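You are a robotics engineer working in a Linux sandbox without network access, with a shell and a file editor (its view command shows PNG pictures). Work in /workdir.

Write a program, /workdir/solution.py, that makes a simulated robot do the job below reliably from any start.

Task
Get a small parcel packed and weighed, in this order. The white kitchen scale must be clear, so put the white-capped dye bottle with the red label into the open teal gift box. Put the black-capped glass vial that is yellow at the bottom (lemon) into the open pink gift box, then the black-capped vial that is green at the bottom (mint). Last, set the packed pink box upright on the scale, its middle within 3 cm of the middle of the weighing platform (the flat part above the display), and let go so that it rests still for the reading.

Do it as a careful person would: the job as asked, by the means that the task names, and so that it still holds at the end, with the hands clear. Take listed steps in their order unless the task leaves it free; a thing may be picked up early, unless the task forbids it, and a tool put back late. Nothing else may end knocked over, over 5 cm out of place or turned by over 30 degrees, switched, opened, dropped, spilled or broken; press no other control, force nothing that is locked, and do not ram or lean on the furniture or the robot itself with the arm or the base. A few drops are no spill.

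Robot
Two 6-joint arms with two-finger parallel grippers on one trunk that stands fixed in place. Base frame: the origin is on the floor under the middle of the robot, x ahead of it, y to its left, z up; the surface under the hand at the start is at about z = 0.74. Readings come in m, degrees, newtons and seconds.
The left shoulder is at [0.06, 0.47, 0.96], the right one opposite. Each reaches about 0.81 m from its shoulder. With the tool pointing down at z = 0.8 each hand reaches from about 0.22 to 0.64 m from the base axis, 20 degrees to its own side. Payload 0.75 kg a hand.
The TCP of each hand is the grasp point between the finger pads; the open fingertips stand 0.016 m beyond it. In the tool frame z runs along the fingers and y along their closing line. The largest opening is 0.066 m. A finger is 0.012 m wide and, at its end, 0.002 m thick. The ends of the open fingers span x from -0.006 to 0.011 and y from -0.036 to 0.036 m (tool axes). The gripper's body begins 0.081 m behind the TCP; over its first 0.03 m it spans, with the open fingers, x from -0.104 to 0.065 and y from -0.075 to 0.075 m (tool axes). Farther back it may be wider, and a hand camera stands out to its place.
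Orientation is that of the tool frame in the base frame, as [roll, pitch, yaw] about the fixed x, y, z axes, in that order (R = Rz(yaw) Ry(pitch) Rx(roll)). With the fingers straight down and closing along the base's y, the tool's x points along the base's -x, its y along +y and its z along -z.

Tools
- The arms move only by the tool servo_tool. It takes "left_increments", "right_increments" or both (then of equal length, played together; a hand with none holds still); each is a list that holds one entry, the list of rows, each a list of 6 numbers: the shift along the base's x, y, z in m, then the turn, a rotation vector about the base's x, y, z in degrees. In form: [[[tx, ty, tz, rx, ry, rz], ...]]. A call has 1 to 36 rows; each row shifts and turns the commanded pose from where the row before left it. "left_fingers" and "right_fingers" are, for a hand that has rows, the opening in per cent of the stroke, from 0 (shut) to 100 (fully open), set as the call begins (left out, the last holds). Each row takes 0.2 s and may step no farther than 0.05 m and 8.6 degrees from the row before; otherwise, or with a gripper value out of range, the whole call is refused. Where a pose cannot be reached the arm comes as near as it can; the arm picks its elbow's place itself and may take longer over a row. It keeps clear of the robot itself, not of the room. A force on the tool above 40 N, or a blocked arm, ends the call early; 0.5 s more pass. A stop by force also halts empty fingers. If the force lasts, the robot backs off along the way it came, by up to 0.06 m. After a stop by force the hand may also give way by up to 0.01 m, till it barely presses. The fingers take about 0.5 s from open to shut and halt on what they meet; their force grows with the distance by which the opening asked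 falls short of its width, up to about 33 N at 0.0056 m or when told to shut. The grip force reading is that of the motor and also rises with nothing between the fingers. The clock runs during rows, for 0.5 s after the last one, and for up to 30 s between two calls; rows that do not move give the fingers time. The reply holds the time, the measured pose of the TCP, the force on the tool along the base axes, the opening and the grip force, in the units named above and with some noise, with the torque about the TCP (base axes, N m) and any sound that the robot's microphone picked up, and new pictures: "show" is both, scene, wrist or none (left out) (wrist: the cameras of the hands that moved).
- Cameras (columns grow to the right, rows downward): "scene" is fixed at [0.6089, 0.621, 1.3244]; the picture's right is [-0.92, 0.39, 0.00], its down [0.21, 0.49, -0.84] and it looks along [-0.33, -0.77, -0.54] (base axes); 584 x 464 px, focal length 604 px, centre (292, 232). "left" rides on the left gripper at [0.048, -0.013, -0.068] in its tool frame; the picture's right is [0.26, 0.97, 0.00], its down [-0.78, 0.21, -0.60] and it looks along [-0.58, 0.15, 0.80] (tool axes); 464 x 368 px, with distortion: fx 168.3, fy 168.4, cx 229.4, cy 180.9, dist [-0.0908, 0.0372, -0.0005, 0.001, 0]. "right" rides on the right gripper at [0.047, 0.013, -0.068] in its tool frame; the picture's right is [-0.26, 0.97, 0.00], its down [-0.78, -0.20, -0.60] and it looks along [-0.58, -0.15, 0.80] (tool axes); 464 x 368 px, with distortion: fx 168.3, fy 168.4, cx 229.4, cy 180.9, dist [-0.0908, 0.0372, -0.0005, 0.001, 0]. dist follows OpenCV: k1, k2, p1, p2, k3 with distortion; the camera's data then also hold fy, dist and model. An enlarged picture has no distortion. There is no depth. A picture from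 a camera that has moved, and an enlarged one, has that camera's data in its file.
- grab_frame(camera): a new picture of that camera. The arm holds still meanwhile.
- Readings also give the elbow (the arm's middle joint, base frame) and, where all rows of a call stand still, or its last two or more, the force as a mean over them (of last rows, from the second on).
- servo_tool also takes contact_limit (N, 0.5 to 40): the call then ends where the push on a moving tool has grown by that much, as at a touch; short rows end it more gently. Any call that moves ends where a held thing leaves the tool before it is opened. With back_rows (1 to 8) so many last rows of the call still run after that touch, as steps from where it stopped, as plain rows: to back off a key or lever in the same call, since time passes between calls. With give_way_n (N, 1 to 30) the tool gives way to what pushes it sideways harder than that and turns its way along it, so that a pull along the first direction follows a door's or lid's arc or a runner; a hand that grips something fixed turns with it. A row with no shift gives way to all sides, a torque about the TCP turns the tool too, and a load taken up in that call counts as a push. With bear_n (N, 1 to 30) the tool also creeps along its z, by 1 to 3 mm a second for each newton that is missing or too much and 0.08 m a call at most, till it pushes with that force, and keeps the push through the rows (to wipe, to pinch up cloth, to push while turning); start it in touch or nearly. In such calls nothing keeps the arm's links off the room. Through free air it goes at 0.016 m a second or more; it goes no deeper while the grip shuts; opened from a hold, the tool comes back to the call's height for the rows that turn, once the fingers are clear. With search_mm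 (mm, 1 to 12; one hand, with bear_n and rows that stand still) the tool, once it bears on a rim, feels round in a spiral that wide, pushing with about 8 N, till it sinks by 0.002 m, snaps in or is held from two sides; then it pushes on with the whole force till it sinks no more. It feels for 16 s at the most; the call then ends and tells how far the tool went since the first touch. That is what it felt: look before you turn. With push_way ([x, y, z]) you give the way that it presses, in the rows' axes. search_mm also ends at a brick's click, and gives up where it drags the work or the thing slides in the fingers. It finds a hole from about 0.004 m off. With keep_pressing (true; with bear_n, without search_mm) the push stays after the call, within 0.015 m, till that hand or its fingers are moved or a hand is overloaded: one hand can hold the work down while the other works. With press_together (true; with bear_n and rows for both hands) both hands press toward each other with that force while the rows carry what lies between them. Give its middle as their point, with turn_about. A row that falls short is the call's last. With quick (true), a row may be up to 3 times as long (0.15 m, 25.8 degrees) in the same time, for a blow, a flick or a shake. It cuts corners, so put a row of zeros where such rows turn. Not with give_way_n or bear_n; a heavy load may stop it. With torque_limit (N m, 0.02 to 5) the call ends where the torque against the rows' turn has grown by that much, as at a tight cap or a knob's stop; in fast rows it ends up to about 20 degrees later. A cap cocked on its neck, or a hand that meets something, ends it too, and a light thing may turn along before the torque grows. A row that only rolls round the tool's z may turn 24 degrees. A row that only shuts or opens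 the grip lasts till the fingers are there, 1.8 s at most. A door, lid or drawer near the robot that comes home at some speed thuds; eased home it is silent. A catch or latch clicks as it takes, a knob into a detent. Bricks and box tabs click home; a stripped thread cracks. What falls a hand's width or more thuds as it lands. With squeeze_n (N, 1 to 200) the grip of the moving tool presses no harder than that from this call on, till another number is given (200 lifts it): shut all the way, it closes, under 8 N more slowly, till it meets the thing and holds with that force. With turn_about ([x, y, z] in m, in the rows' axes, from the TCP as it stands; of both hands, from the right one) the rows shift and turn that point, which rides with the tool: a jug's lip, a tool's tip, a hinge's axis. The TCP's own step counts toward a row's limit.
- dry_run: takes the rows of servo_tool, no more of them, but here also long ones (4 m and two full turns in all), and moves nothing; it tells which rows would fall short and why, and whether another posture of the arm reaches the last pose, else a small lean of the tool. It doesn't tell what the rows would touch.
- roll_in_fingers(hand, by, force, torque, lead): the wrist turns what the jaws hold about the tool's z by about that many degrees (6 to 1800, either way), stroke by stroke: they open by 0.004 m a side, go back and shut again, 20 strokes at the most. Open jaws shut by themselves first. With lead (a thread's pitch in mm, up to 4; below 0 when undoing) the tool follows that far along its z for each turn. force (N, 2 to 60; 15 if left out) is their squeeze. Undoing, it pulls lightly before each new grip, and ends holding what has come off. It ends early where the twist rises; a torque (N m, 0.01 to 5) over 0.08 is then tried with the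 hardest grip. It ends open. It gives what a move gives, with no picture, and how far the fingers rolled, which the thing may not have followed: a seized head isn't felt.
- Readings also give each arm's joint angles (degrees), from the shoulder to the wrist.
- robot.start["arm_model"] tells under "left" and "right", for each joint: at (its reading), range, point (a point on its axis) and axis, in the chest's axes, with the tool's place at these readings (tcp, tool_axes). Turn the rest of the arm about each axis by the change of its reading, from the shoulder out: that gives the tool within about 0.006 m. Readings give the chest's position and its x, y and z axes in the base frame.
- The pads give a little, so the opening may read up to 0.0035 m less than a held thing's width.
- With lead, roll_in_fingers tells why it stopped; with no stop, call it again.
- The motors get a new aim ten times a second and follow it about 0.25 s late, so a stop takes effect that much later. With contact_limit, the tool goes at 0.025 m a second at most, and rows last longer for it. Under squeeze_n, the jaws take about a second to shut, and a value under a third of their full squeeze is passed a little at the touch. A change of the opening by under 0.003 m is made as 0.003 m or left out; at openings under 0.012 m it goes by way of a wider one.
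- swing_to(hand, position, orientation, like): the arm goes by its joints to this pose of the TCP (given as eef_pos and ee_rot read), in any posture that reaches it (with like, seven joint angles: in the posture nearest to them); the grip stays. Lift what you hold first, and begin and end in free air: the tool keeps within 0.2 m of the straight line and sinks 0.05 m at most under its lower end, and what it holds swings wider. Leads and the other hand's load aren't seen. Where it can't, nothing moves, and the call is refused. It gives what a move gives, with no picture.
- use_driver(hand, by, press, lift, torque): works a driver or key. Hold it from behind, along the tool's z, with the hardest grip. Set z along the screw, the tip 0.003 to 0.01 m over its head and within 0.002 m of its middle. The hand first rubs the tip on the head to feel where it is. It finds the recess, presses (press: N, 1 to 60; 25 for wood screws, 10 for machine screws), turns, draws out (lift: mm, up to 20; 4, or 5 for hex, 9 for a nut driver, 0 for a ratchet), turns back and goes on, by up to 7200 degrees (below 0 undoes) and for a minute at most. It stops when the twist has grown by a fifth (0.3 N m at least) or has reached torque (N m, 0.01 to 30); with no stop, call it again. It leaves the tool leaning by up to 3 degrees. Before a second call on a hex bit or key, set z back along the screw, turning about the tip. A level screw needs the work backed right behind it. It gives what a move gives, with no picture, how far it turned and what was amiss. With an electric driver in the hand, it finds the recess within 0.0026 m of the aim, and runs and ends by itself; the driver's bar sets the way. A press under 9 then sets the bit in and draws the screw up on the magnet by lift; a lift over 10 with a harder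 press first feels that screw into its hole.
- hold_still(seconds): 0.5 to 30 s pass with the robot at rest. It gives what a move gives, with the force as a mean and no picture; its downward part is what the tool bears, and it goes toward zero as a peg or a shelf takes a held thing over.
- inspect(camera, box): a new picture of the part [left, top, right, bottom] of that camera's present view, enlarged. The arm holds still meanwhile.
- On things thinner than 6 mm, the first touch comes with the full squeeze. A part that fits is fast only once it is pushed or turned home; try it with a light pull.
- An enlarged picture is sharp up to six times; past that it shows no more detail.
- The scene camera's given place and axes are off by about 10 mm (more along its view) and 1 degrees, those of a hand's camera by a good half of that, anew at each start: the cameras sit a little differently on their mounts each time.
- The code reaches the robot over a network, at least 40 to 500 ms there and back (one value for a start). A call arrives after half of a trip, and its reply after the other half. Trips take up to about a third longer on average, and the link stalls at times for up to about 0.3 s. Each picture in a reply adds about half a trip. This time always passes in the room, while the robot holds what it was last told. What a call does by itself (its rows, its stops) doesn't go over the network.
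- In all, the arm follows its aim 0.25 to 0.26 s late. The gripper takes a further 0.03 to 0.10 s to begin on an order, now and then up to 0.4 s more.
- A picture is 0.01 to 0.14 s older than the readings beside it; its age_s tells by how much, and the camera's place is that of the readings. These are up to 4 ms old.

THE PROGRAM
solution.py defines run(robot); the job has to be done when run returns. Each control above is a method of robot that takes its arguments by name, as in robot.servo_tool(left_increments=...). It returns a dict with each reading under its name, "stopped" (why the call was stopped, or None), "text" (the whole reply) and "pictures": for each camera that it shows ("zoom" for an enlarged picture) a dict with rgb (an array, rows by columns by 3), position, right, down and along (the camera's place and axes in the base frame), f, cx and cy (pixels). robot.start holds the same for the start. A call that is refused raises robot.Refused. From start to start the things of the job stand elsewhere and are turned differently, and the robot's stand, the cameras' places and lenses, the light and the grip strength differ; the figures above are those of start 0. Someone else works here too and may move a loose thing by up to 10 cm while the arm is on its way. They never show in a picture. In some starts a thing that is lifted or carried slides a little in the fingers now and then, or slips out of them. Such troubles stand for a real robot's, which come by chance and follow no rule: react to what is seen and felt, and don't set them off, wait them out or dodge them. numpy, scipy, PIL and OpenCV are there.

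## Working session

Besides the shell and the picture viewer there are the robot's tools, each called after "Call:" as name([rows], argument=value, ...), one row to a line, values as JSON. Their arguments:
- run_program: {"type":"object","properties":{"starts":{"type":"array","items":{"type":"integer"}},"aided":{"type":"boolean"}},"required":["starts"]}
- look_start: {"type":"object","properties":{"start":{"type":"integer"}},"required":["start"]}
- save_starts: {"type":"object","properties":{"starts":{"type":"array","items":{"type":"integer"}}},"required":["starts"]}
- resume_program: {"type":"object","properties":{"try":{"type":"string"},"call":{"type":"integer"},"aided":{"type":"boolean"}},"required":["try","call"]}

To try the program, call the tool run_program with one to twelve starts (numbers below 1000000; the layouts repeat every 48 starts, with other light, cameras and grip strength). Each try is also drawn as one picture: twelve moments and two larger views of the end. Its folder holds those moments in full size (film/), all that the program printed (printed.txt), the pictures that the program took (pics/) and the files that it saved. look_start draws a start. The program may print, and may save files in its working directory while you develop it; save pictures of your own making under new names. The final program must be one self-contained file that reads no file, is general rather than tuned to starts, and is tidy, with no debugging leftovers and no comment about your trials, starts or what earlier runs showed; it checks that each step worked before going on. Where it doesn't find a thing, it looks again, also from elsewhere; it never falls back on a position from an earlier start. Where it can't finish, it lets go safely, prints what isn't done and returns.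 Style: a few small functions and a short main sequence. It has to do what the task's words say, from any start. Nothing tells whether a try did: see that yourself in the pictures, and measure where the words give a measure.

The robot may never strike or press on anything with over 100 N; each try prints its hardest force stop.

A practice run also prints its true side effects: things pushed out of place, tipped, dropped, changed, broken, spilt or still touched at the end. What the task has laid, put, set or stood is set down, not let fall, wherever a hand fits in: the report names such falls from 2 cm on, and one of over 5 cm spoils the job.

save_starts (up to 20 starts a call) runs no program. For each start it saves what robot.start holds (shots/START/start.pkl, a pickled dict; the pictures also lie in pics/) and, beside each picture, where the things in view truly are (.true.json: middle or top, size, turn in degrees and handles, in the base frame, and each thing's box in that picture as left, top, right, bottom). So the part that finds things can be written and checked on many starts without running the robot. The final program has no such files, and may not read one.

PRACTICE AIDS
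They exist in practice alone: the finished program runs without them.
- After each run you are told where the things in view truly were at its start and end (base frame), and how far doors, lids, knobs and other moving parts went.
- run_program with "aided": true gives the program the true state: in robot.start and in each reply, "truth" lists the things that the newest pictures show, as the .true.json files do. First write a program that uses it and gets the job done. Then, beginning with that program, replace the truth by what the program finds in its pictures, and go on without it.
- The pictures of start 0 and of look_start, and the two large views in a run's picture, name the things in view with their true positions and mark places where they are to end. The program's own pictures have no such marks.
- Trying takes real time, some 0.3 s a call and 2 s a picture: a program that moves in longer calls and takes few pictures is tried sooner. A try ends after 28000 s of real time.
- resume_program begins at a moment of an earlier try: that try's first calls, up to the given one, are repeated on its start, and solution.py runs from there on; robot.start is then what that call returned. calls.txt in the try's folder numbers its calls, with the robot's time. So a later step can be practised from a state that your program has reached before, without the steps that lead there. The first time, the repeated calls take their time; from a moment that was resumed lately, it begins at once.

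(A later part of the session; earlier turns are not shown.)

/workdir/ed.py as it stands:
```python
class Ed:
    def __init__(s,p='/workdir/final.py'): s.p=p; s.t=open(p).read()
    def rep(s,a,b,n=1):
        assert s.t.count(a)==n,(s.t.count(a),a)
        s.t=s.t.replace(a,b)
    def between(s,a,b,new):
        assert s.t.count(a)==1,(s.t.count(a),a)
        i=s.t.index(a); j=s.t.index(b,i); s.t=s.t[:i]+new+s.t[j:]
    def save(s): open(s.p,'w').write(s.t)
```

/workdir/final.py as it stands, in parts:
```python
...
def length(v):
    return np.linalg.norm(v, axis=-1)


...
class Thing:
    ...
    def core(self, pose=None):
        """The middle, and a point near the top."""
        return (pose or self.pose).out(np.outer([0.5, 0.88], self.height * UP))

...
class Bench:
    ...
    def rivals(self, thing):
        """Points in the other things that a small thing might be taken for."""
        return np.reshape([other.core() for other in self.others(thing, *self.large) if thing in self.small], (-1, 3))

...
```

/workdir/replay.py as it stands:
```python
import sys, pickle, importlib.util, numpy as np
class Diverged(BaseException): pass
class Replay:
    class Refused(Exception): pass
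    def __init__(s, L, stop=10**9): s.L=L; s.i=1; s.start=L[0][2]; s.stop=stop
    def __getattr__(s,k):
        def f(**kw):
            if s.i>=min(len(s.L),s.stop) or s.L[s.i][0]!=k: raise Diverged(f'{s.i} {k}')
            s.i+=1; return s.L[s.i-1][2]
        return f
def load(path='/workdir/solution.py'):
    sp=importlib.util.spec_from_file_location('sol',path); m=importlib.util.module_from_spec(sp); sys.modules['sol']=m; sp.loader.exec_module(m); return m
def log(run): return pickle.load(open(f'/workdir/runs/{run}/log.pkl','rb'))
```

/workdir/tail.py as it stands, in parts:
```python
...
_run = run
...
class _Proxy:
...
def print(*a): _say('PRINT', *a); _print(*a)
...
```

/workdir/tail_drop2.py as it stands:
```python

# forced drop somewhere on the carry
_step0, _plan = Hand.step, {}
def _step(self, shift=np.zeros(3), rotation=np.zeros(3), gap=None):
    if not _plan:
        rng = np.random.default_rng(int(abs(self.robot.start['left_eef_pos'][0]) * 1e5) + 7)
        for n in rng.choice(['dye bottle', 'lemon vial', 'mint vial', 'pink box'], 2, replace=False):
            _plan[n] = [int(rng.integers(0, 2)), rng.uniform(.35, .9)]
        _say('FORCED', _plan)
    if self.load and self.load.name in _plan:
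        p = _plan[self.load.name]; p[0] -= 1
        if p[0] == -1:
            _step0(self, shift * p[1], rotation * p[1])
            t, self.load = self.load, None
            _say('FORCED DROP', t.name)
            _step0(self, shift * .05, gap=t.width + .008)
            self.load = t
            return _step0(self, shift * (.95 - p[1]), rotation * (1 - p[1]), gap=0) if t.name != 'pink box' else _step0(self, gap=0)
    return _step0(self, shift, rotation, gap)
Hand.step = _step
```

Call:
run_program(starts=[112,113,118,120,121,122], aided=true)

```text
start 112: the program ran to its end; ended at 335 s after 223 calls; force stops 0; side effects: none; picture: runs/025_start112/film.png
truly, at the start (base frame, m): red dye bottle middle [0.408, 0.15, 0.792], turned -90.0 degrees; gift box middle [0.583, 0.135, 0.788], turned 92.0 degrees; lemon scent vial middle [0.53, 0.02, 0.768], turned -90.0 degrees; gift box middle [0.4, -0.112, 0.788], turned -2.0 degrees; mint scent vial middle [0.47, -0.23, 0.768], turned -90.0 degrees; kitchen scale pan top [0.408, 0.15, 0.758], turned -90.0 degrees; red dye lid middle [0.408, 0.15, 0.833], turned to -0.0 degrees (shut 0.0, open 165.0); bottle cap middle [0.408, 0.15, 0.823], turned -90.0 degrees; kitchen scale tare button middle [0.304, 0.095, 0.759], slid to -0.0 (shut 0.0, open 0.002); kitchen scale middle [0.39, 0.15, 0.749], turned -90.0 degrees; vial cap middle [0.47, -0.23, 0.793], turned -90.0 degrees; vial cap middle [0.53, 0.02, 0.793], turned -90.0 degrees; spare cup middle [0.58, -0.26, 0.763], turned -90.0 degrees; spare cup middle [0.565, -0.36, 0.763], turned -90.0 degrees
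truly, at the end (base frame, m): red dye bottle middle [0.592, 0.129, 0.778], turned -104.0 degrees; gift box middle [0.583, 0.135, 0.788], turned 92.0 degrees; lemon scent vial middle [0.417, 0.156, 0.79], turned -45.0 degrees; gift box middle [0.422, 0.158, 0.806], turned 91.0 degrees; mint scent vial middle [0.446, 0.178, 0.772], turned -175.0 degrees; kitchen scale pan top [0.408, 0.15, 0.758], turned -90.0 degrees; vial cap middle [0.417, 0.156, 0.815], turned -45.0 degrees; kitchen scale middle [0.39, 0.15, 0.749], turned -90.0 degrees; kitchen scale tare button middle [0.304, 0.095, 0.759], slid to -0.0 (shut 0.0, open 0.002); vial cap middle [0.448, 0.153, 0.771], turned -175.0 degrees; measuring jug middle [0.565, -0.525, 0.812], turned -90.0 degrees; spare cup middle [0.565, -0.36, 0.763], turned -90.0 degrees
truly, parts that move: red dye lid turns from 0 (shut) to 165 (open) degrees: -0 at the start, -0 to 0.1 on the way, -0 at the end; kitchen scale tare button slides from 0 (shut) to 2 (open) mm: -0 at the start, -0 to -0 on the way, -0 at the end; mould lid turns from 0 (shut) to 172 (open) degrees: -0 at the start, -0 to -0 on the way, -0 at the end
Trying again: the dye bottle has slipped out
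Trying again: the mint vial has slipped out
The parcel is packed and stands on the scale.

start 113: the program ran to its end; ended at 410 s after 272 calls; force stops 0; side effects: lemon scent was dropped, not set down; picture: runs/025_start113/film.png
truly, at the start (base frame, m): red dye bottle middle [0.358, 0.2, 0.792], turned -90.0 degrees; gift box middle [0.575, 0.273, 0.788], turned -100.0 degrees; lemon scent vial middle [0.48, 0.07, 0.768], turned -90.0 degrees; gift box middle [0.352, 0.01, 0.788], turned -22.0 degrees; mint scent vial middle [0.42, -0.18, 0.768], turned -90.0 degrees; kitchen scale pan top [0.358, 0.2, 0.758], turned -90.0 degrees; red dye lid middle [0.358, 0.2, 0.833], turned to -0.0 degrees (shut 0.0, open 165.0); bottle cap middle [0.358, 0.2, 0.823], turned -90.0 degrees; vial cap middle [0.42, -0.18, 0.793], turned -90.0 degrees; vial cap middle [0.48, 0.07, 0.793], turned -90.0 degrees; kitchen scale tare button middle [0.254, 0.145, 0.759], slid to -0.0 (shut 0.0, open 0.002); kitchen scale middle [0.34, 0.2, 0.749], turned -90.0 degrees; spare cup middle [0.53, -0.21, 0.763], turned -90.0 degrees; stir stick middle [0.59, -0.09, 0.741], turned 70.0 degrees
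truly, at the end (base frame, m): red dye bottle middle [0.561, 0.276, 0.778], turned -84.0 degrees; gift box middle [0.575, 0.273, 0.788], turned -100.0 degrees; lemon scent vial middle [0.357, 0.206, 0.772], turned -34.0 degrees; gift box middle [0.36, 0.206, 0.806], turned 0.0 degrees; mint scent vial middle [0.375, 0.195, 0.772], turned 138.0 degrees; kitchen scale pan top [0.356, 0.201, 0.758], turned -89.0 degrees; vial cap middle [0.344, 0.185, 0.771], turned -34.0 degrees; kitchen scale middle [0.338, 0.201, 0.749], turned -89.0 degrees; kitchen scale tare button middle [0.253, 0.144, 0.759], slid to -0.0 (shut 0.0, open 0.002); vial cap middle [0.359, 0.175, 0.771], turned 138.0 degrees; measuring jug middle [0.515, -0.475, 0.812], turned -90.0 degrees; red dye lid middle [0.56, 0.276, 0.819], turned to 0.0 degrees (shut 0.0, open 165.0); bottle cap middle [0.561, 0.276, 0.809], turned -84.0 degrees
truly, parts that move: red dye lid turns from 0 (shut) to 165 (open) degrees: -0 at the start, -0 to -0 on the way, 0 at the end; kitchen scale tare button slides from 0 (shut) to 2 (open) mm: -0 at the start, -0 to -0 on the way, -0 at the end; mould lid turns from 0 (shut) to 172 (open) degrees: -0 at the start, -0 to -0 on the way, -0 at the end
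Trying again: the dye bottle has slipped out
Trying again: the lemon vial has slipped out
Trying again: something is in the way of the right hand
Trying again: there's no way in sight to bring the lemon vial to the pink box
Trying again: there's no way in sight to bring the lemon vial to the pink box
The lemon vial fell into its place at the pink box, and couldn't be set down anew.
Trying again: the mint vial has slipped out
The parcel is packed and stands on the scale.

start 118: the program ran to its end; ended at 193 s after 184 calls; force stops 0; side effects: mint scent was dropped, not set down; picture: runs/025_start118/film.png
truly, at the start (base frame, m): red dye bottle middle [0.358, 0.2, 0.792], turned -90.0 degrees; gift box middle [0.6, 0.296, 0.788], turned -1.0 degrees; lemon scent vial middle [0.48, 0.07, 0.768], turned -90.0 degrees; gift box middle [0.303, -0.028, 0.788], turned -7.0 degrees; mint scent vial middle [0.42, -0.18, 0.768], turned -90.0 degrees; kitchen scale pan top [0.358, 0.2, 0.758], turned -90.0 degrees; red dye lid middle [0.358, 0.2, 0.833], turned to -0.0 degrees (shut 0.0, open 165.0); bottle cap middle [0.358, 0.2, 0.823], turned -90.0 degrees; kitchen scale tare button middle [0.254, 0.145, 0.759], slid to -0.0 (shut 0.0, open 0.002); vial cap middle [0.42, -0.18, 0.793], turned -90.0 degrees; kitchen scale middle [0.34, 0.2, 0.749], turned -90.0 degrees; vial cap middle [0.48, 0.07, 0.793], turned -90.0 degrees; spare cup middle [0.53, -0.21, 0.763], turned -90.0 degrees
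truly, at the end (base frame, m): red dye bottle middle [0.587, 0.297, 0.778], turned -57.0 degrees; gift box middle [0.6, 0.296, 0.788], turned -1.0 degrees; lemon scent vial middle [0.364, 0.173, 0.79], turned -128.0 degrees; gift box middle [0.358, 0.2, 0.806], turned 4.0 degrees; mint scent vial middle [0.387, 0.226, 0.772], turned -5.0 degrees; kitchen scale pan top [0.358, 0.2, 0.758], turned -90.0 degrees; vial cap middle [0.364, 0.173, 0.815], turned -128.0 degrees; vial cap middle [0.39, 0.251, 0.771], turned -5.0 degrees; kitchen scale middle [0.34, 0.2, 0.749], turned -90.0 degrees; kitchen scale tare button middle [0.254, 0.145, 0.759], slid to -0.0 (shut 0.0, open 0.002); measuring jug middle [0.515, -0.475, 0.812], turned -90.0 degrees; spare cup middle [0.515, -0.31, 0.763], turned -90.0 degrees; red dye lid middle [0.586, 0.297, 0.819], turned to -0.0 degrees (shut 0.0, open 165.0); bottle cap middle [0.587, 0.297, 0.809], turned -57.0 degrees
truly, parts that move: red dye lid turns from 0 (shut) to 165 (open) degrees: -0 at the start, -0 to 0.2 on the way, -0 at the end; kitchen scale tare button slides from 0 (shut) to 2 (open) mm: -0 at the start, -0 to -0 on the way, -0 at the end; mould lid turns from 0 (shut) to 172 (open) degrees: -0 at the start, -0 to -0 on the way, -0 at the end
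Trying again: the dye bottle has slipped out
Trying again: the mint vial has slipped out
Trying again: there's no way in sight to bring the mint vial to the pink box
Trying again: there's no way in sight to bring the mint vial to the pink box
Trying again: there's no way in sight to bring the mint vial to the pink box
The mint vial fell into its place at the pink box, and couldn't be set down anew.
The parcel is packed and stands on the scale.

start 120: the program ran to its end; ended at 274 s after 204 calls; force stops 0; side effects: none; picture: runs/025_start120/film.png
truly, at the start (base frame, m): red dye bottle middle [0.358, 0.1, 0.792], turned -90.0 degrees; gift box middle [0.535, 0.185, 0.788], turned -178.0 degrees; lemon scent vial middle [0.48, -0.03, 0.768], turned -90.0 degrees; gift box middle [0.374, -0.163, 0.788], turned -15.0 degrees; mint scent vial middle [0.42, -0.28, 0.768], turned -90.0 degrees; kitchen scale pan top [0.358, 0.1, 0.758], turned -90.0 degrees; red dye lid middle [0.358, 0.1, 0.833], turned to -0.0 degrees (shut 0.0, open 165.0); bottle cap middle [0.358, 0.1, 0.823], turned -90.0 degrees; vial cap middle [0.42, -0.28, 0.793], turned -90.0 degrees; kitchen scale tare button middle [0.254, 0.045, 0.759], slid to -0.0 (shut 0.0, open 0.002); kitchen scale middle [0.34, 0.1, 0.749], turned -90.0 degrees; vial cap middle [0.48, -0.03, 0.793], turned -90.0 degrees; spare cup middle [0.53, -0.31, 0.763], turned -90.0 degrees; stir stick middle [0.59, -0.19, 0.741], turned 70.0 degrees
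truly, at the end (base frame, m): red dye bottle middle [0.521, 0.181, 0.778], turned -50.0 degrees; gift box middle [0.535, 0.185, 0.788], turned -178.0 degrees; lemon scent vial middle [0.38, 0.103, 0.772], turned 108.0 degrees; gift box middle [0.362, 0.101, 0.806], turned -76.0 degrees; mint scent vial middle [0.339, 0.112, 0.772], turned -63.0 degrees; spare cup middle [0.515, -0.41, 0.763], turned -90.0 degrees; vial cap middle [0.317, 0.1, 0.771], turned -63.0 degrees; measuring jug middle [0.515, -0.575, 0.812], turned -90.0 degrees; kitchen scale middle [0.34, 0.1, 0.749], turned -90.0 degrees; spare cup middle [0.53, -0.31, 0.763], turned -90.0 degrees; vial cap middle [0.403, 0.111, 0.771], turned 108.0 degrees; red dye lid middle [0.52, 0.18, 0.819], turned to -0.0 degrees (shut 0.0, open 165.0); kitchen scale tare button middle [0.254, 0.045, 0.759], slid to -0.0 (shut 0.0, open 0.002); bottle cap middle [0.521, 0.181, 0.809], turned -50.0 degrees
truly, parts that move: red dye lid turns from 0 (shut) to 165 (open) degrees: -0 at the start, -0 to -0 on the way, -0 at the end; kitchen scale tare button slides from 0 (shut) to 2 (open) mm: -0 at the start, -0 to -0 on the way, -0 at the end; mould lid turns from 0 (shut) to 172 (open) degrees: -0 at the start, -0 to -0 on the way, -0 at the end
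Trying again: the lemon vial has slipped out
Trying again: the mint vial has slipped out
The parcel is packed and stands on the scale.

start 121: the program ran to its end; ended at 226 s after 235 calls; force stops 0; side effects: mint scent was dropped, not set down; picture: runs/025_start121/film.png
truly, at the start (base frame, m): red dye bottle middle [0.358, 0.15, 0.792], turned -90.0 degrees; gift box middle [0.588, 0.243, 0.788], turned 85.0 degrees; lemon scent vial middle [0.48, 0.02, 0.768], turned -90.0 degrees; gift box middle [0.35, -0.065, 0.788], turned 159.0 degrees; mint scent vial middle [0.42, -0.23, 0.768], turned -90.0 degrees; kitchen scale pan top [0.358, 0.15, 0.758], turned -90.0 degrees; vial cap middle [0.42, -0.23, 0.793], turned -90.0 degrees; red dye lid middle [0.358, 0.15, 0.833], turned to -0.0 degrees (shut 0.0, open 165.0); bottle cap middle [0.358, 0.15, 0.823], turned -90.0 degrees; vial cap middle [0.48, 0.02, 0.793], turned -90.0 degrees; kitchen scale tare button middle [0.254, 0.095, 0.759], slid to -0.0 (shut 0.0, open 0.002); kitchen scale middle [0.34, 0.15, 0.749], turned -90.0 degrees; spare cup middle [0.53, -0.26, 0.763], turned -90.0 degrees; stir stick middle [0.59, -0.14, 0.741], turned 70.0 degrees; spare cup middle [0.515, -0.36, 0.763], turned -90.0 degrees
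truly, at the end (base frame, m): red dye bottle middle [0.577, 0.246, 0.778], turned -73.0 degrees; gift box middle [0.588, 0.243, 0.788], turned 85.0 degrees; lemon scent vial middle [0.359, 0.178, 0.79], turned -74.0 degrees; gift box middle [0.359, 0.148, 0.806], turned -179.0 degrees; mint scent vial middle [0.387, -0.159, 0.768], turned -76.0 degrees; kitchen scale pan top [0.358, 0.15, 0.758], turned -90.0 degrees; vial cap middle [0.359, 0.178, 0.815], turned -74.0 degrees; vial cap middle [0.387, -0.159, 0.793], turned -76.0 degrees; kitchen scale middle [0.34, 0.15, 0.749], turned -90.0 degrees; kitchen scale tare button middle [0.254, 0.095, 0.759], slid to -0.0 (shut 0.0, open 0.002); measuring jug middle [0.515, -0.525, 0.812], turned -90.0 degrees; spare cup middle [0.515, -0.36, 0.763], turned -90.0 degrees; spare cup middle [0.53, -0.26, 0.763], turned -90.0 degrees; red dye lid middle [0.576, 0.246, 0.819], turned to -0.0 degrees (shut 0.0, open 165.0)
truly, parts that move: red dye lid turns from 0 (shut) to 165 (open) degrees: -0 at the start, -0 to 0.1 on the way, -0 at the end; kitchen scale tare button slides from 0 (shut) to 2 (open) mm: -0 at the start, -0 to -0 on the way, -0 at the end; mould lid turns from 0 (shut) to 172 (open) degrees: -0 at the start, -0 to -0 on the way, -0 at the end
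Trying again: the mint vial has slipped out
Trying again: the pink box has slipped out
The parcel is packed and stands on the scale.

start 122: the program ran to its end; ended at 282 s after 205 calls; force stops 0; side effects: none; picture: runs/025_start122/film.png
truly, at the start (base frame, m): red dye bottle middle [0.358, 0.15, 0.792], turned -90.0 degrees; gift box middle [0.57, 0.243, 0.788], turned -60.0 degrees; lemon scent vial middle [0.48, 0.02, 0.768], turned -90.0 degrees; gift box middle [0.355, -0.115, 0.788], turned -158.0 degrees; mint scent vial middle [0.42, -0.23, 0.768], turned -90.0 degrees; kitchen scale pan top [0.358, 0.15, 0.758], turned -90.0 degrees; red dye lid middle [0.358, 0.15, 0.833], turned to -0.0 degrees (shut 0.0, open 165.0); bottle cap middle [0.358, 0.15, 0.823], turned -90.0 degrees; vial cap middle [0.42, -0.23, 0.793], turned -90.0 degrees; vial cap middle [0.48, 0.02, 0.793], turned -90.0 degrees; kitchen scale middle [0.34, 0.15, 0.749], turned -90.0 degrees; kitchen scale tare button middle [0.254, 0.095, 0.759], slid to -0.0 (shut 0.0, open 0.002); spare cup middle [0.53, -0.26, 0.763], turned -90.0 degrees; stir stick middle [0.59, -0.14, 0.741], turned 70.0 degrees; spare cup middle [0.515, -0.36, 0.763], turned -90.0 degrees
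truly, at the end (base frame, m): red dye bottle middle [0.562, 0.252, 0.778], turned -91.0 degrees; gift box middle [0.57, 0.243, 0.788], turned -60.0 degrees; lemon scent vial middle [0.354, 0.147, 0.772], turned -89.0 degrees; gift box middle [0.348, 0.147, 0.806], turned 172.0 degrees; mint scent vial middle [0.368, 0.181, 0.79], turned 38.0 degrees; kitchen scale pan top [0.358, 0.15, 0.758], turned -90.0 degrees; vial cap middle [0.368, 0.181, 0.815], turned 38.0 degrees; kitchen scale middle [0.34, 0.15, 0.749], turned -90.0 degrees; vial cap middle [0.379, 0.146, 0.771], turned -89.0 degrees; measuring jug middle [0.515, -0.525, 0.812], turned -90.0 degrees; kitchen scale tare button middle [0.254, 0.095, 0.759], slid to -0.0 (shut 0.0, open 0.002); spare cup middle [0.515, -0.36, 0.763], turned -90.0 degrees; red dye lid middle [0.561, 0.252, 0.819], turned to -0.0 degrees (shut 0.0, open 165.0); bottle cap middle [0.562, 0.252, 0.809], turned -91.0 degrees; spare cup middle [0.53, -0.26, 0.763], turned -90.0 degrees
truly, parts that move: red dye lid turns from 0 (shut) to 165 (open) degrees: -0 at the start, -0 to 0.1 on the way, -0 at the end; kitchen scale tare button slides from 0 (shut) to 2 (open) mm: -0 at the start, -0 to -0 on the way, -0 at the end; mould lid turns from 0 (shut) to 172 (open) degrees: -0 at the start, -0 to -0 on the way, -0 at the end
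Trying again: the lemon vial has slipped out
Trying again: the mint vial has slipped out
Trying again: there's no way in sight to bring the mint vial to the pink box
The parcel is packed and stands on the scale.
```

```bash
cd /workdir && grep -n -E 'FORCED DROP|PRINT|GRIP|TOUCH' runs/025_start121/dev.txt | cut -c1-110; awk '/FORCED DROP mint/{f=1} f{print; n++} n>44{exit}' runs/025_start121/dev.txt | grep -v CARRY | cut -c1-140
```

```text
79:[23] GRIP dye bottle 0.0222 [1.8 0.2 8.6]
96:[34] TOUCH dye bottle [ 3.6  0.1 10.4]
123:[50] GRIP lemon vial 0.0171 [3.1 1.6 9.7]
146:[65] TOUCH lemon vial [ 1.3  1.  -2.9]
173:[83] GRIP mint vial 0.0168 [ 4.3 -0.9  9.3]
177:[85] FORCED DROP mint vial
181:[87] PRINT Trying again: the mint vial has slipped out
280:[147] GRIP mint vial 0.0174 [ 3.4 -1.   9.2]
337:[180] TOUCH mint vial [ 0.2 -0.3 -4.7]
390:[198] GRIP pink box 0.0021 [ 6.2 -0.3  8.5]
395:[200] FORCED DROP pink box
400:[202] PRINT Trying again: the pink box has slipped out
435:[215] GRIP pink box 0.0021 [2.2 0.2 7.2]
457:[232] TOUCH pink box [ 1.8 -0.7 -1.9]
464:[235] PRINT The parcel is packed and stands on the scale.
[85] FORCED DROP mint vial
[86] TRUTH moved mint vial [0.386, -0.152, 0.929] -> [0.387, -0.159, 0.768] [0.74, 0.795] 0
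[86]   mv r [-3.4  8.4 -0.4] 0d 39.39393939393939 -> [ 385.6 -133.9  960. ] F [-10. -11.  -4.] gap 0.0258 t103 
[87]   mv r [-32.6  79.7  -3.9] 31d 0.0 -> [354.  -54.9 955. ] F [-10. -14.  -3.] gap 0.0 t106 
[87] PRINT Trying again: the mint vial has slipped out
[88]  fit right pink box m0.91 s0.66 None [ 0.348 -0.059  0.739] err [-2.  6. -1.] tilt [-0.1  0.3] yaw69
[88] SPOT right pink box m0.91 s0.66 [ 0.348 -0.059  0.739] [-2.  6. -1.]
[89]  fit right mint vial m0.36 s1.00 None [ 0.354 -0.053  0.745] err [-33. 106.   7.] tilt [0.2 0.2] yaw0
[89]  search mint vial 0.12 [0.27, 0.24, 0.24, 0.16] 0.1s
[90]  fit right mint vial m0.00 s0.00 None [ 0.442 -0.008  0.74 ] err [ 55. 151.   1.] tilt [0. 0.] yaw0
[91]  fit right mint vial m0.00 s0.56 None [ 0.447 -0.058  0.74 ] err [ 60. 101.   1.] tilt [0. 0.] yaw0
[92]  fit right mint vial m0.24 s1.00 False [0.267 0.065 0.739] err [-120.  224.    1.] tilt [0.2 0. ] yaw0
[92]  search mint vial 0.12 [0.55, 0.55, 0.51, 0.5] 0.7s
[92]  search mint vial 0.05 [0.18, 0.15, 0.12, 0.05] 0.0s
[92]  search mint vial 0.05 [0.26, 0.26, 0.24, 0.19] 0.2s
[93]  fit right mint vial m0.27 s1.00 False [0.323 0.014 0.754] err [-76. 146. -14.] tilt [-23.  -52.5] yaw66
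[94]  fit right mint vial m0.27 s1.00 False [ 0.302 -0.035  0.754] err [-75. 151. -14.] tilt [21.  53.3] yaw68
[95]  fit right mint vial m0.24 s1.00 False [ 0.349 -0.055  0.753] err [-66. 115. -15.] tilt [-53.1  21.5] yaw158
[96]  fit right mint vial m0.26 s1.00 False [ 0.304 -0.045  0.753] err [-54. 108. -15.] tilt [ 55.9 -12.4] yaw170
[97]  fit right mint vial m0.32 s0.78 False [ 0.427 -0.094  0.75 ] err [ 30.  38. -18.] tilt [-21.2 -53.2] yaw-112
[98]  fit right mint vial m0.30 s0.96 False [ 0.407 -0.147  0.75 ] err [ 31.  40. -18.] tilt [20.1 53.6] yaw70
[98]  search mint vial 0.05 [] 0.0s
[98]  search mint vial 0.05 [] 0.0s
[98]  search mint vial 0.3 [0.3, 0.29, 0.27, 0.25] 0.3s
[99]  fit right mint vial m0.21 s1.00 False [0.25  0.07  0.758] err [-137.  229.   19.] tilt [ 0.6 -0. ] yaw-0
[100]  fit right mint vial m0.19 s0.48 None [0.74  0.04  0.741] err [353. 199.   2.] tilt [ 0. -0.] yaw0
[101]  fit right mint vial m0.24 s1.00 False [0.266 0.065 0.739] err [-120.  224.    1.] tilt [0.3 0. ] yaw-0
[101]  search mint vial 0.3 [0.54, 0.53, 0.5, 0.43] 3.3s
[102]  fit right mint vial m0.34 s1.00 False [0.283 0.065 0.767] err [-132.  233.   -1.] tilt [-54.7  17.2] yaw-17
[103]  fit right mint vial m0.24 s1.00 False [0.222 0.077 0.768] err [-136.  231.    0.] tilt [ 56.1 -11.4] yaw-12
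[104]  fit right mint vial m0.33 s1.00 False [0.628 0.018 0.752] err [271. 178. -16.] tilt [57.3  1.7] yaw2
[105]  fit right mint vial m0.36 s1.00 False [0.685 0.018 0.751] err [268. 178. -17.] tilt [-57.2   2.9] yaw-3
[106]  fit right mint vial m1.00 s0.02 None [ 0.456 -0.032  0.75 ] err [ 68. 156. -18.] tilt [-3.1 57.2] yaw-87
[107]  fit right mint vial m0.20 s0.15 None [0.47  0.02  0.751] err [ 76. 151. -17.] tilt [-14.2 -55.5] yaw-104
[107] SPOT right mint vial None
[108]  fit scene pink box m0.96 s1.00 True [ 0.349 -0.065  0.74 ] err [-1. -1.  1.] tilt [ 0.5 -1. ] yaw68
[108] SPOT scene pink box m0.96 s1.00 [ 0.349 -0.065  0.74 ] [-1. -1.  1.]
[109]  fit scene mint vial m0.39 s0.33 None [ 0.353 -0.056  0.745] err [-34. 103.   7.] tilt [-0.5  0. ] yaw-3
[109]  search mint vial 0.12 [0.45, 0.34, 0.27, 0.26] 0.1s
[110]  fit scene mint vial m0.06 s0.13 None [ 0.262 -0.152  0.74 ] err [-125.    7.    2.] tilt [-0.1  0. ] yaw-0
[111]  fit scene mint vial m0.99 s0.23 None [ 0.38  -0.149  0.738] err [-8. 10. -1.] tilt [-2.   0.3] yaw0
[112]  fit scene mint vial m0.00 s0.35 None [ 0.307 -0.055  0.744] err [-80. 104.   6.] tilt [0. 0.] yaw0
[112]  search mint vial 0.12 [0.75, 0.62, 0.44, 0.32] 0.6s
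[113]  fit scene mint vial m0.28 s1.00 False [0.272 0.042 0.75 ] err [-126.  228.  -18.] tilt [-21.9  53. ] yaw-68
[114]  fit scene mint vial m0.15 s1.00 True [0.247 0.087 0.75 ] err [-122.  223.  -18.] tilt [ 35.1 -45.3] yaw128
```

```bash
cd /workdir && awk -F'[][]' '$2>114 && $2<=186' runs/025_start121/dev.txt | grep -v -E 'CARRY| mv .* -3\.\] |False| m0\.[0-4]' | cut -c1-125 | head -64
```

```text
[116]  fit scene mint vial m0.51 s0.08 None [ 0.422 -0.013  0.754] err [ 35. 117. -14.] tilt [ -0.3 -57.3] yaw-90
[116]  search mint vial 0.05 [] 0.0s
[116]  search mint vial 0.05 [] 0.0s
[116]  search mint vial 0.05 [0.32, 0.11] 0.0s
[117]  search mint vial 0.05 [0.41, 0.2] 0.1s
[117]  fit scene mint vial m0.63 s1.00 True [0.592 0.199 0.754] err [234. 351. -14.] tilt [ 55.6 -13.8] yaw-13
[118]  fit scene mint vial m0.57 s0.42 None [0.576 0.198 0.753] err [160. 356. -15.] tilt [-57.3  -1. ] yaw-179
[118]  search mint vial 0.3 [0.49, 0.45, 0.45, 0.43] 0.5s
[119]  fit scene mint vial m0.52 s0.17 None [0.532 0.259 0.742] err [144. 418.   3.] tilt [-0.5 -0.1] yaw0
[121]  search mint vial 0.3 [0.75, 0.6, 0.59, 0.59] 4.7s
[127] SPOT scene mint vial None
[129]   mv r [ 0.4 -0.4 -0.5] 4d  -> [317.3 -55.  930. ] F [ 8. 18.  0.] gap 0.0 t127 
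[130]  fit right pink box m0.86 s0.80 None [ 0.348 -0.052  0.741] err [-1. 12.  1.] tilt [ 0.8 -0.7] yaw70
[130] SPOT right pink box m0.86 s0.80 [ 0.348 -0.052  0.741] [-1. 12.  1.]
[131]  fit right mint vial m0.95 s1.00 True [ 0.352 -0.058  0.74 ] err [-35. 101.   2.] tilt [-0.4 -0.6] yaw2
[131] SPOT right mint vial m0.95 s1.00 [ 0.352 -0.058  0.74 ] [-35. 101.   2.]
[131] PLAN mint vial right head84 tilt12 1.1s
[132]   mv r [ 31.7 -31.4  11.4] 79d  -> [348.1 -88.8 953.4] F [-11. -11.  -4.] gap 0.0 t132 
[133]   mv r [  0.9   2.4 -12. ] 7d  -> [351.6 -84.8 943.4] F [4. 4. 5.] gap 0.0 t133 
[134]   mv r [0. 0. 0.] 0d 66.66666666666666 -> [351.3 -85.2 942.7] F [3. 1. 4.] gap 0.0438 t134 
[135]  fit right pink box m0.86 s0.86 None [ 0.348 -0.06   0.738] err [-2.  7. -2.] tilt [0.7 1.7] yaw69
[135] SPOT right pink box m0.86 s0.86 [ 0.348 -0.06   0.738] [-2.  7. -2.]
[136]  fit right mint vial m0.66 s1.00 True [ 0.351 -0.057  0.739] err [-36. 102.   1.] tilt [-1.2 -1.1] yaw0
[136]  search mint vial 0.12 [0.47, 0.33, 0.26, 0.22] 0.1s
[136]  fit right mint vial m0.96 s0.25 None [ 0.385 -0.154  0.74 ] err [-2.  5.  1.] tilt [-0.3  0.2] yaw0
[138]  search mint vial 0.12 [0.54, 0.53, 0.52, 0.5] 0.7s
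[140] SPOT right mint vial m0.66 s1.00 [ 0.351 -0.057  0.739] [-36. 102.   1.]
[140] PLAN mint vial right head-264 tilt8 0.8s
[141]   mv r [-1.2 29.3 -1.3] 12d  -> [348.  -58.2 940. ] F [-11. -14.  -4.] gap 0.0438 t138 
[142]   mv r [  2.1   2.3 -72.4] 1d  -> [352.6 -53.7 872.6] F [2. 3. 6.] gap 0.0438 t139 
[143]  fit right pink box m0.80 s0.48 None [ 0.347 -0.058  0.737] err [-2.  8. -3.] tilt [0.3 1.4] yaw68
[143] SPOT right pink box m0.80 s0.48 [ 0.347 -0.058  0.737] [-2.  8. -3.]
[143]  fit right mint vial m0.70 s1.00 None [ 0.349 -0.058  0.739] err [-38. 101.   0.] tilt [-0.9 -0.8] yaw0
[143] SPOT right mint vial m0.70 s1.00 [ 0.349 -0.058  0.739] [-38. 101.   0.]
[144]   mv r [ -4.6  -3.2 -40.8] 1d  -> [347.9 -56.9 831.6] F [2. 3. 5.] gap 0.0438 t140 
[145]  fit right mint vial m0.96 s1.00 True [ 0.349 -0.061  0.737] err [-38.  99.  -1.] tilt [-0.9  1. ] yaw-0
[145] SPOT right mint vial m0.96 s1.00 [ 0.349 -0.061  0.737] [-38.  99.  -1.]
[146]   mv r [  0.2  -1.2 -31. ] 0d  -> [347.2 -58.4 799.9] F [1. 3. 5.] gap 0.0438 t142 
[147]   mv r [0. 0. 0.] 0d 0.0 -> [347.  -58.  799.8] F [2. 4. 8.] gap 0.0174 t143 
[147] GRIP mint vial 0.0174 [ 3.4 -1.   9.2]
[147] PLACE mint vial 0.15 [ 0.36  -0.026  0.801] head66
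[148] TRUTH moved lemon vial [0.35, -0.07, 0.772] -> [0.346, -0.072, 0.917] [0.889, 0.945] 2
[148]   mv r [  0.    0.  169.6] 0d  -> [345.3 -58.6 944.9] F [-1. -1. -9.] gap 0.0168 t145 
[149] TRUTH moved lemon vial [0.346, -0.072, 0.917] -> [0.355, -0.058, 0.927] [0.898, 0.955] 2
[149]   mv r [ 7.3 15.6 -3.5] 31d  -> [353.8 -44.8 956.4] F [ -9. -13.  -5.] gap 0.0168 t148 
[150]  fit right pink box m0.92 s0.59 None [ 0.349 -0.056  0.74 ] err [-1.  9.  0.] tilt [-0.2  0.1] yaw69
[150] SPOT right pink box m0.92 s0.59 [ 0.349 -0.056  0.74 ] [-1.  9.  0.]
[151]  search lemon vial 0.12 [0.33, 0.26, 0.24, 0.2] 0.1s
[152]  fit right lemon vial m0.52 s0.37 None [ 0.393 -0.139  0.74 ] err [  38.  -81. -158.] tilt [-0.3 -0.2] yaw-0
[154]  search lemon vial 0.12 [0.52, 0.4, 0.35, 0.3] 0.7s
[155]  fit right lemon vial m0.92 s0.38 None [ 0.416 -0.116  0.751] err [  51.  -86. -176.] tilt [-18.4 -54.3] yaw-109
[156]  fit right lemon vial m0.62 s0.31 None [ 0.374 -0.197  0.751] err [  29. -111. -177.] tilt [18.6 54.2] yaw-109
[160] SPOT right lemon vial None
[160] PLACE mint vial 0.24 [ 0.362 -0.024  0.805] head66
[161] TRUTH moved lemon vial [0.355, -0.058, 0.928] -> [0.361, -0.035, 0.917] [0.889, 0.944] 1
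[161]   mv r [  7.7  21.1 -15. ] 3d  -> [360.5 -22.6 946. ] F [-12. -17.  -5.] gap 0.0168 t151 
[162]  fit right pink box m0.98 s0.50 None [ 0.348 -0.056  0.739] err [-2.  9. -0.] tilt [-0.1  0.1] yaw69
[162] SPOT right pink box m0.98 s0.50 [ 0.348 -0.056  0.739] [-2.  9. -0.]
[163]  search lemon vial 0.12 [0.3, 0.28, 0.2, 0.13] 0.1s
[165]  fit right lemon vial m0.77 s0.42 None [ 0.373 -0.121  0.743] err [  12.  -87. -144.] tilt [0.1 1. ] yaw0
[165]  search lemon vial 0.12 [0.47, 0.47, 0.38, 0.19] 0.7s
[171] SPOT right lemon vial None
[171] PLACE mint vial 0.22 [ 0.361 -0.024  0.804] head66
[172] TRUTH moved lemon vial [0.361, -0.034, 0.916] -> [0.363, -0.034, 0.795] [0.767, 0.823] 1
```

```bash
cd /workdir && python3 - <<'E'
from ed import Ed
e=Ed()
e.rep('''            if fit.match > 0.45 and fit.seen > 0.12 + 5 * shift and fit.marks is not False:
''','''            distinct = (length(thing.core(fit.pose)[:, None] - self.rivals(thing)) > 0.015).all()
            if distinct and fit.match > 0.45 and fit.seen > 0.12 + 5 * shift and fit.marks is not False:
''')
e.save()
E
cat final.py tail.py tail_drop2.py > solution.py && cat > t55.py <<'E'
import sys
from replay import *
m=load(); rb=Replay(log(sys.argv[1]),int(sys.argv[2]))
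m._print=lambda *a:None
try: m._run(m._Proxy(rb))
except Diverged as d: print('div',d)
print(*[l[:130] for l in m._OUT if 'CARRY' not in l][-int(sys.argv[3]):],sep='\n')
for h in m._H: pass
E
python3 t55.py 025_start121 134 8; awk 'length>135{print FNR": "length}' final.py
```

```text
div 131 inspect
[127] SPOT scene mint vial None
[128]   mv r [-36.7  -3.4 -13.6] 67d  -> [316.9 -57.9 941.9] F [ -7. -17.  -3.] gap 0.0 t126 
[129]   mv r [ 0.4 -0.4 -0.5] 4d  -> [317.3 -55.  930. ] F [ 8. 18.  0.] gap 0.0 t127 
[130]  fit right pink box m0.86 s0.80 None [ 0.348 -0.052  0.741] err [-1. 12.  1.] tilt [ 0.8 -0.7] yaw70
[130] SPOT right pink box m0.86 s0.80 [ 0.348 -0.052  0.741] [-1. 12.  1.]
[131]  fit right mint vial m0.95 s1.00 True [ 0.352 -0.058  0.74 ] err [-35. 101.   2.] tilt [-0.4 -0.6] yaw2
[131]  search mint vial 0.12 [0.38, 0.33, 0.32, 0.25] 0.1s
[131]  fit right mint vial m0.27 s0.67 None [ 0.308 -0.088  0.745] err [-79.  71.   6.] tilt [0.2 0. ] yaw0
609: 136
1055: 137
```

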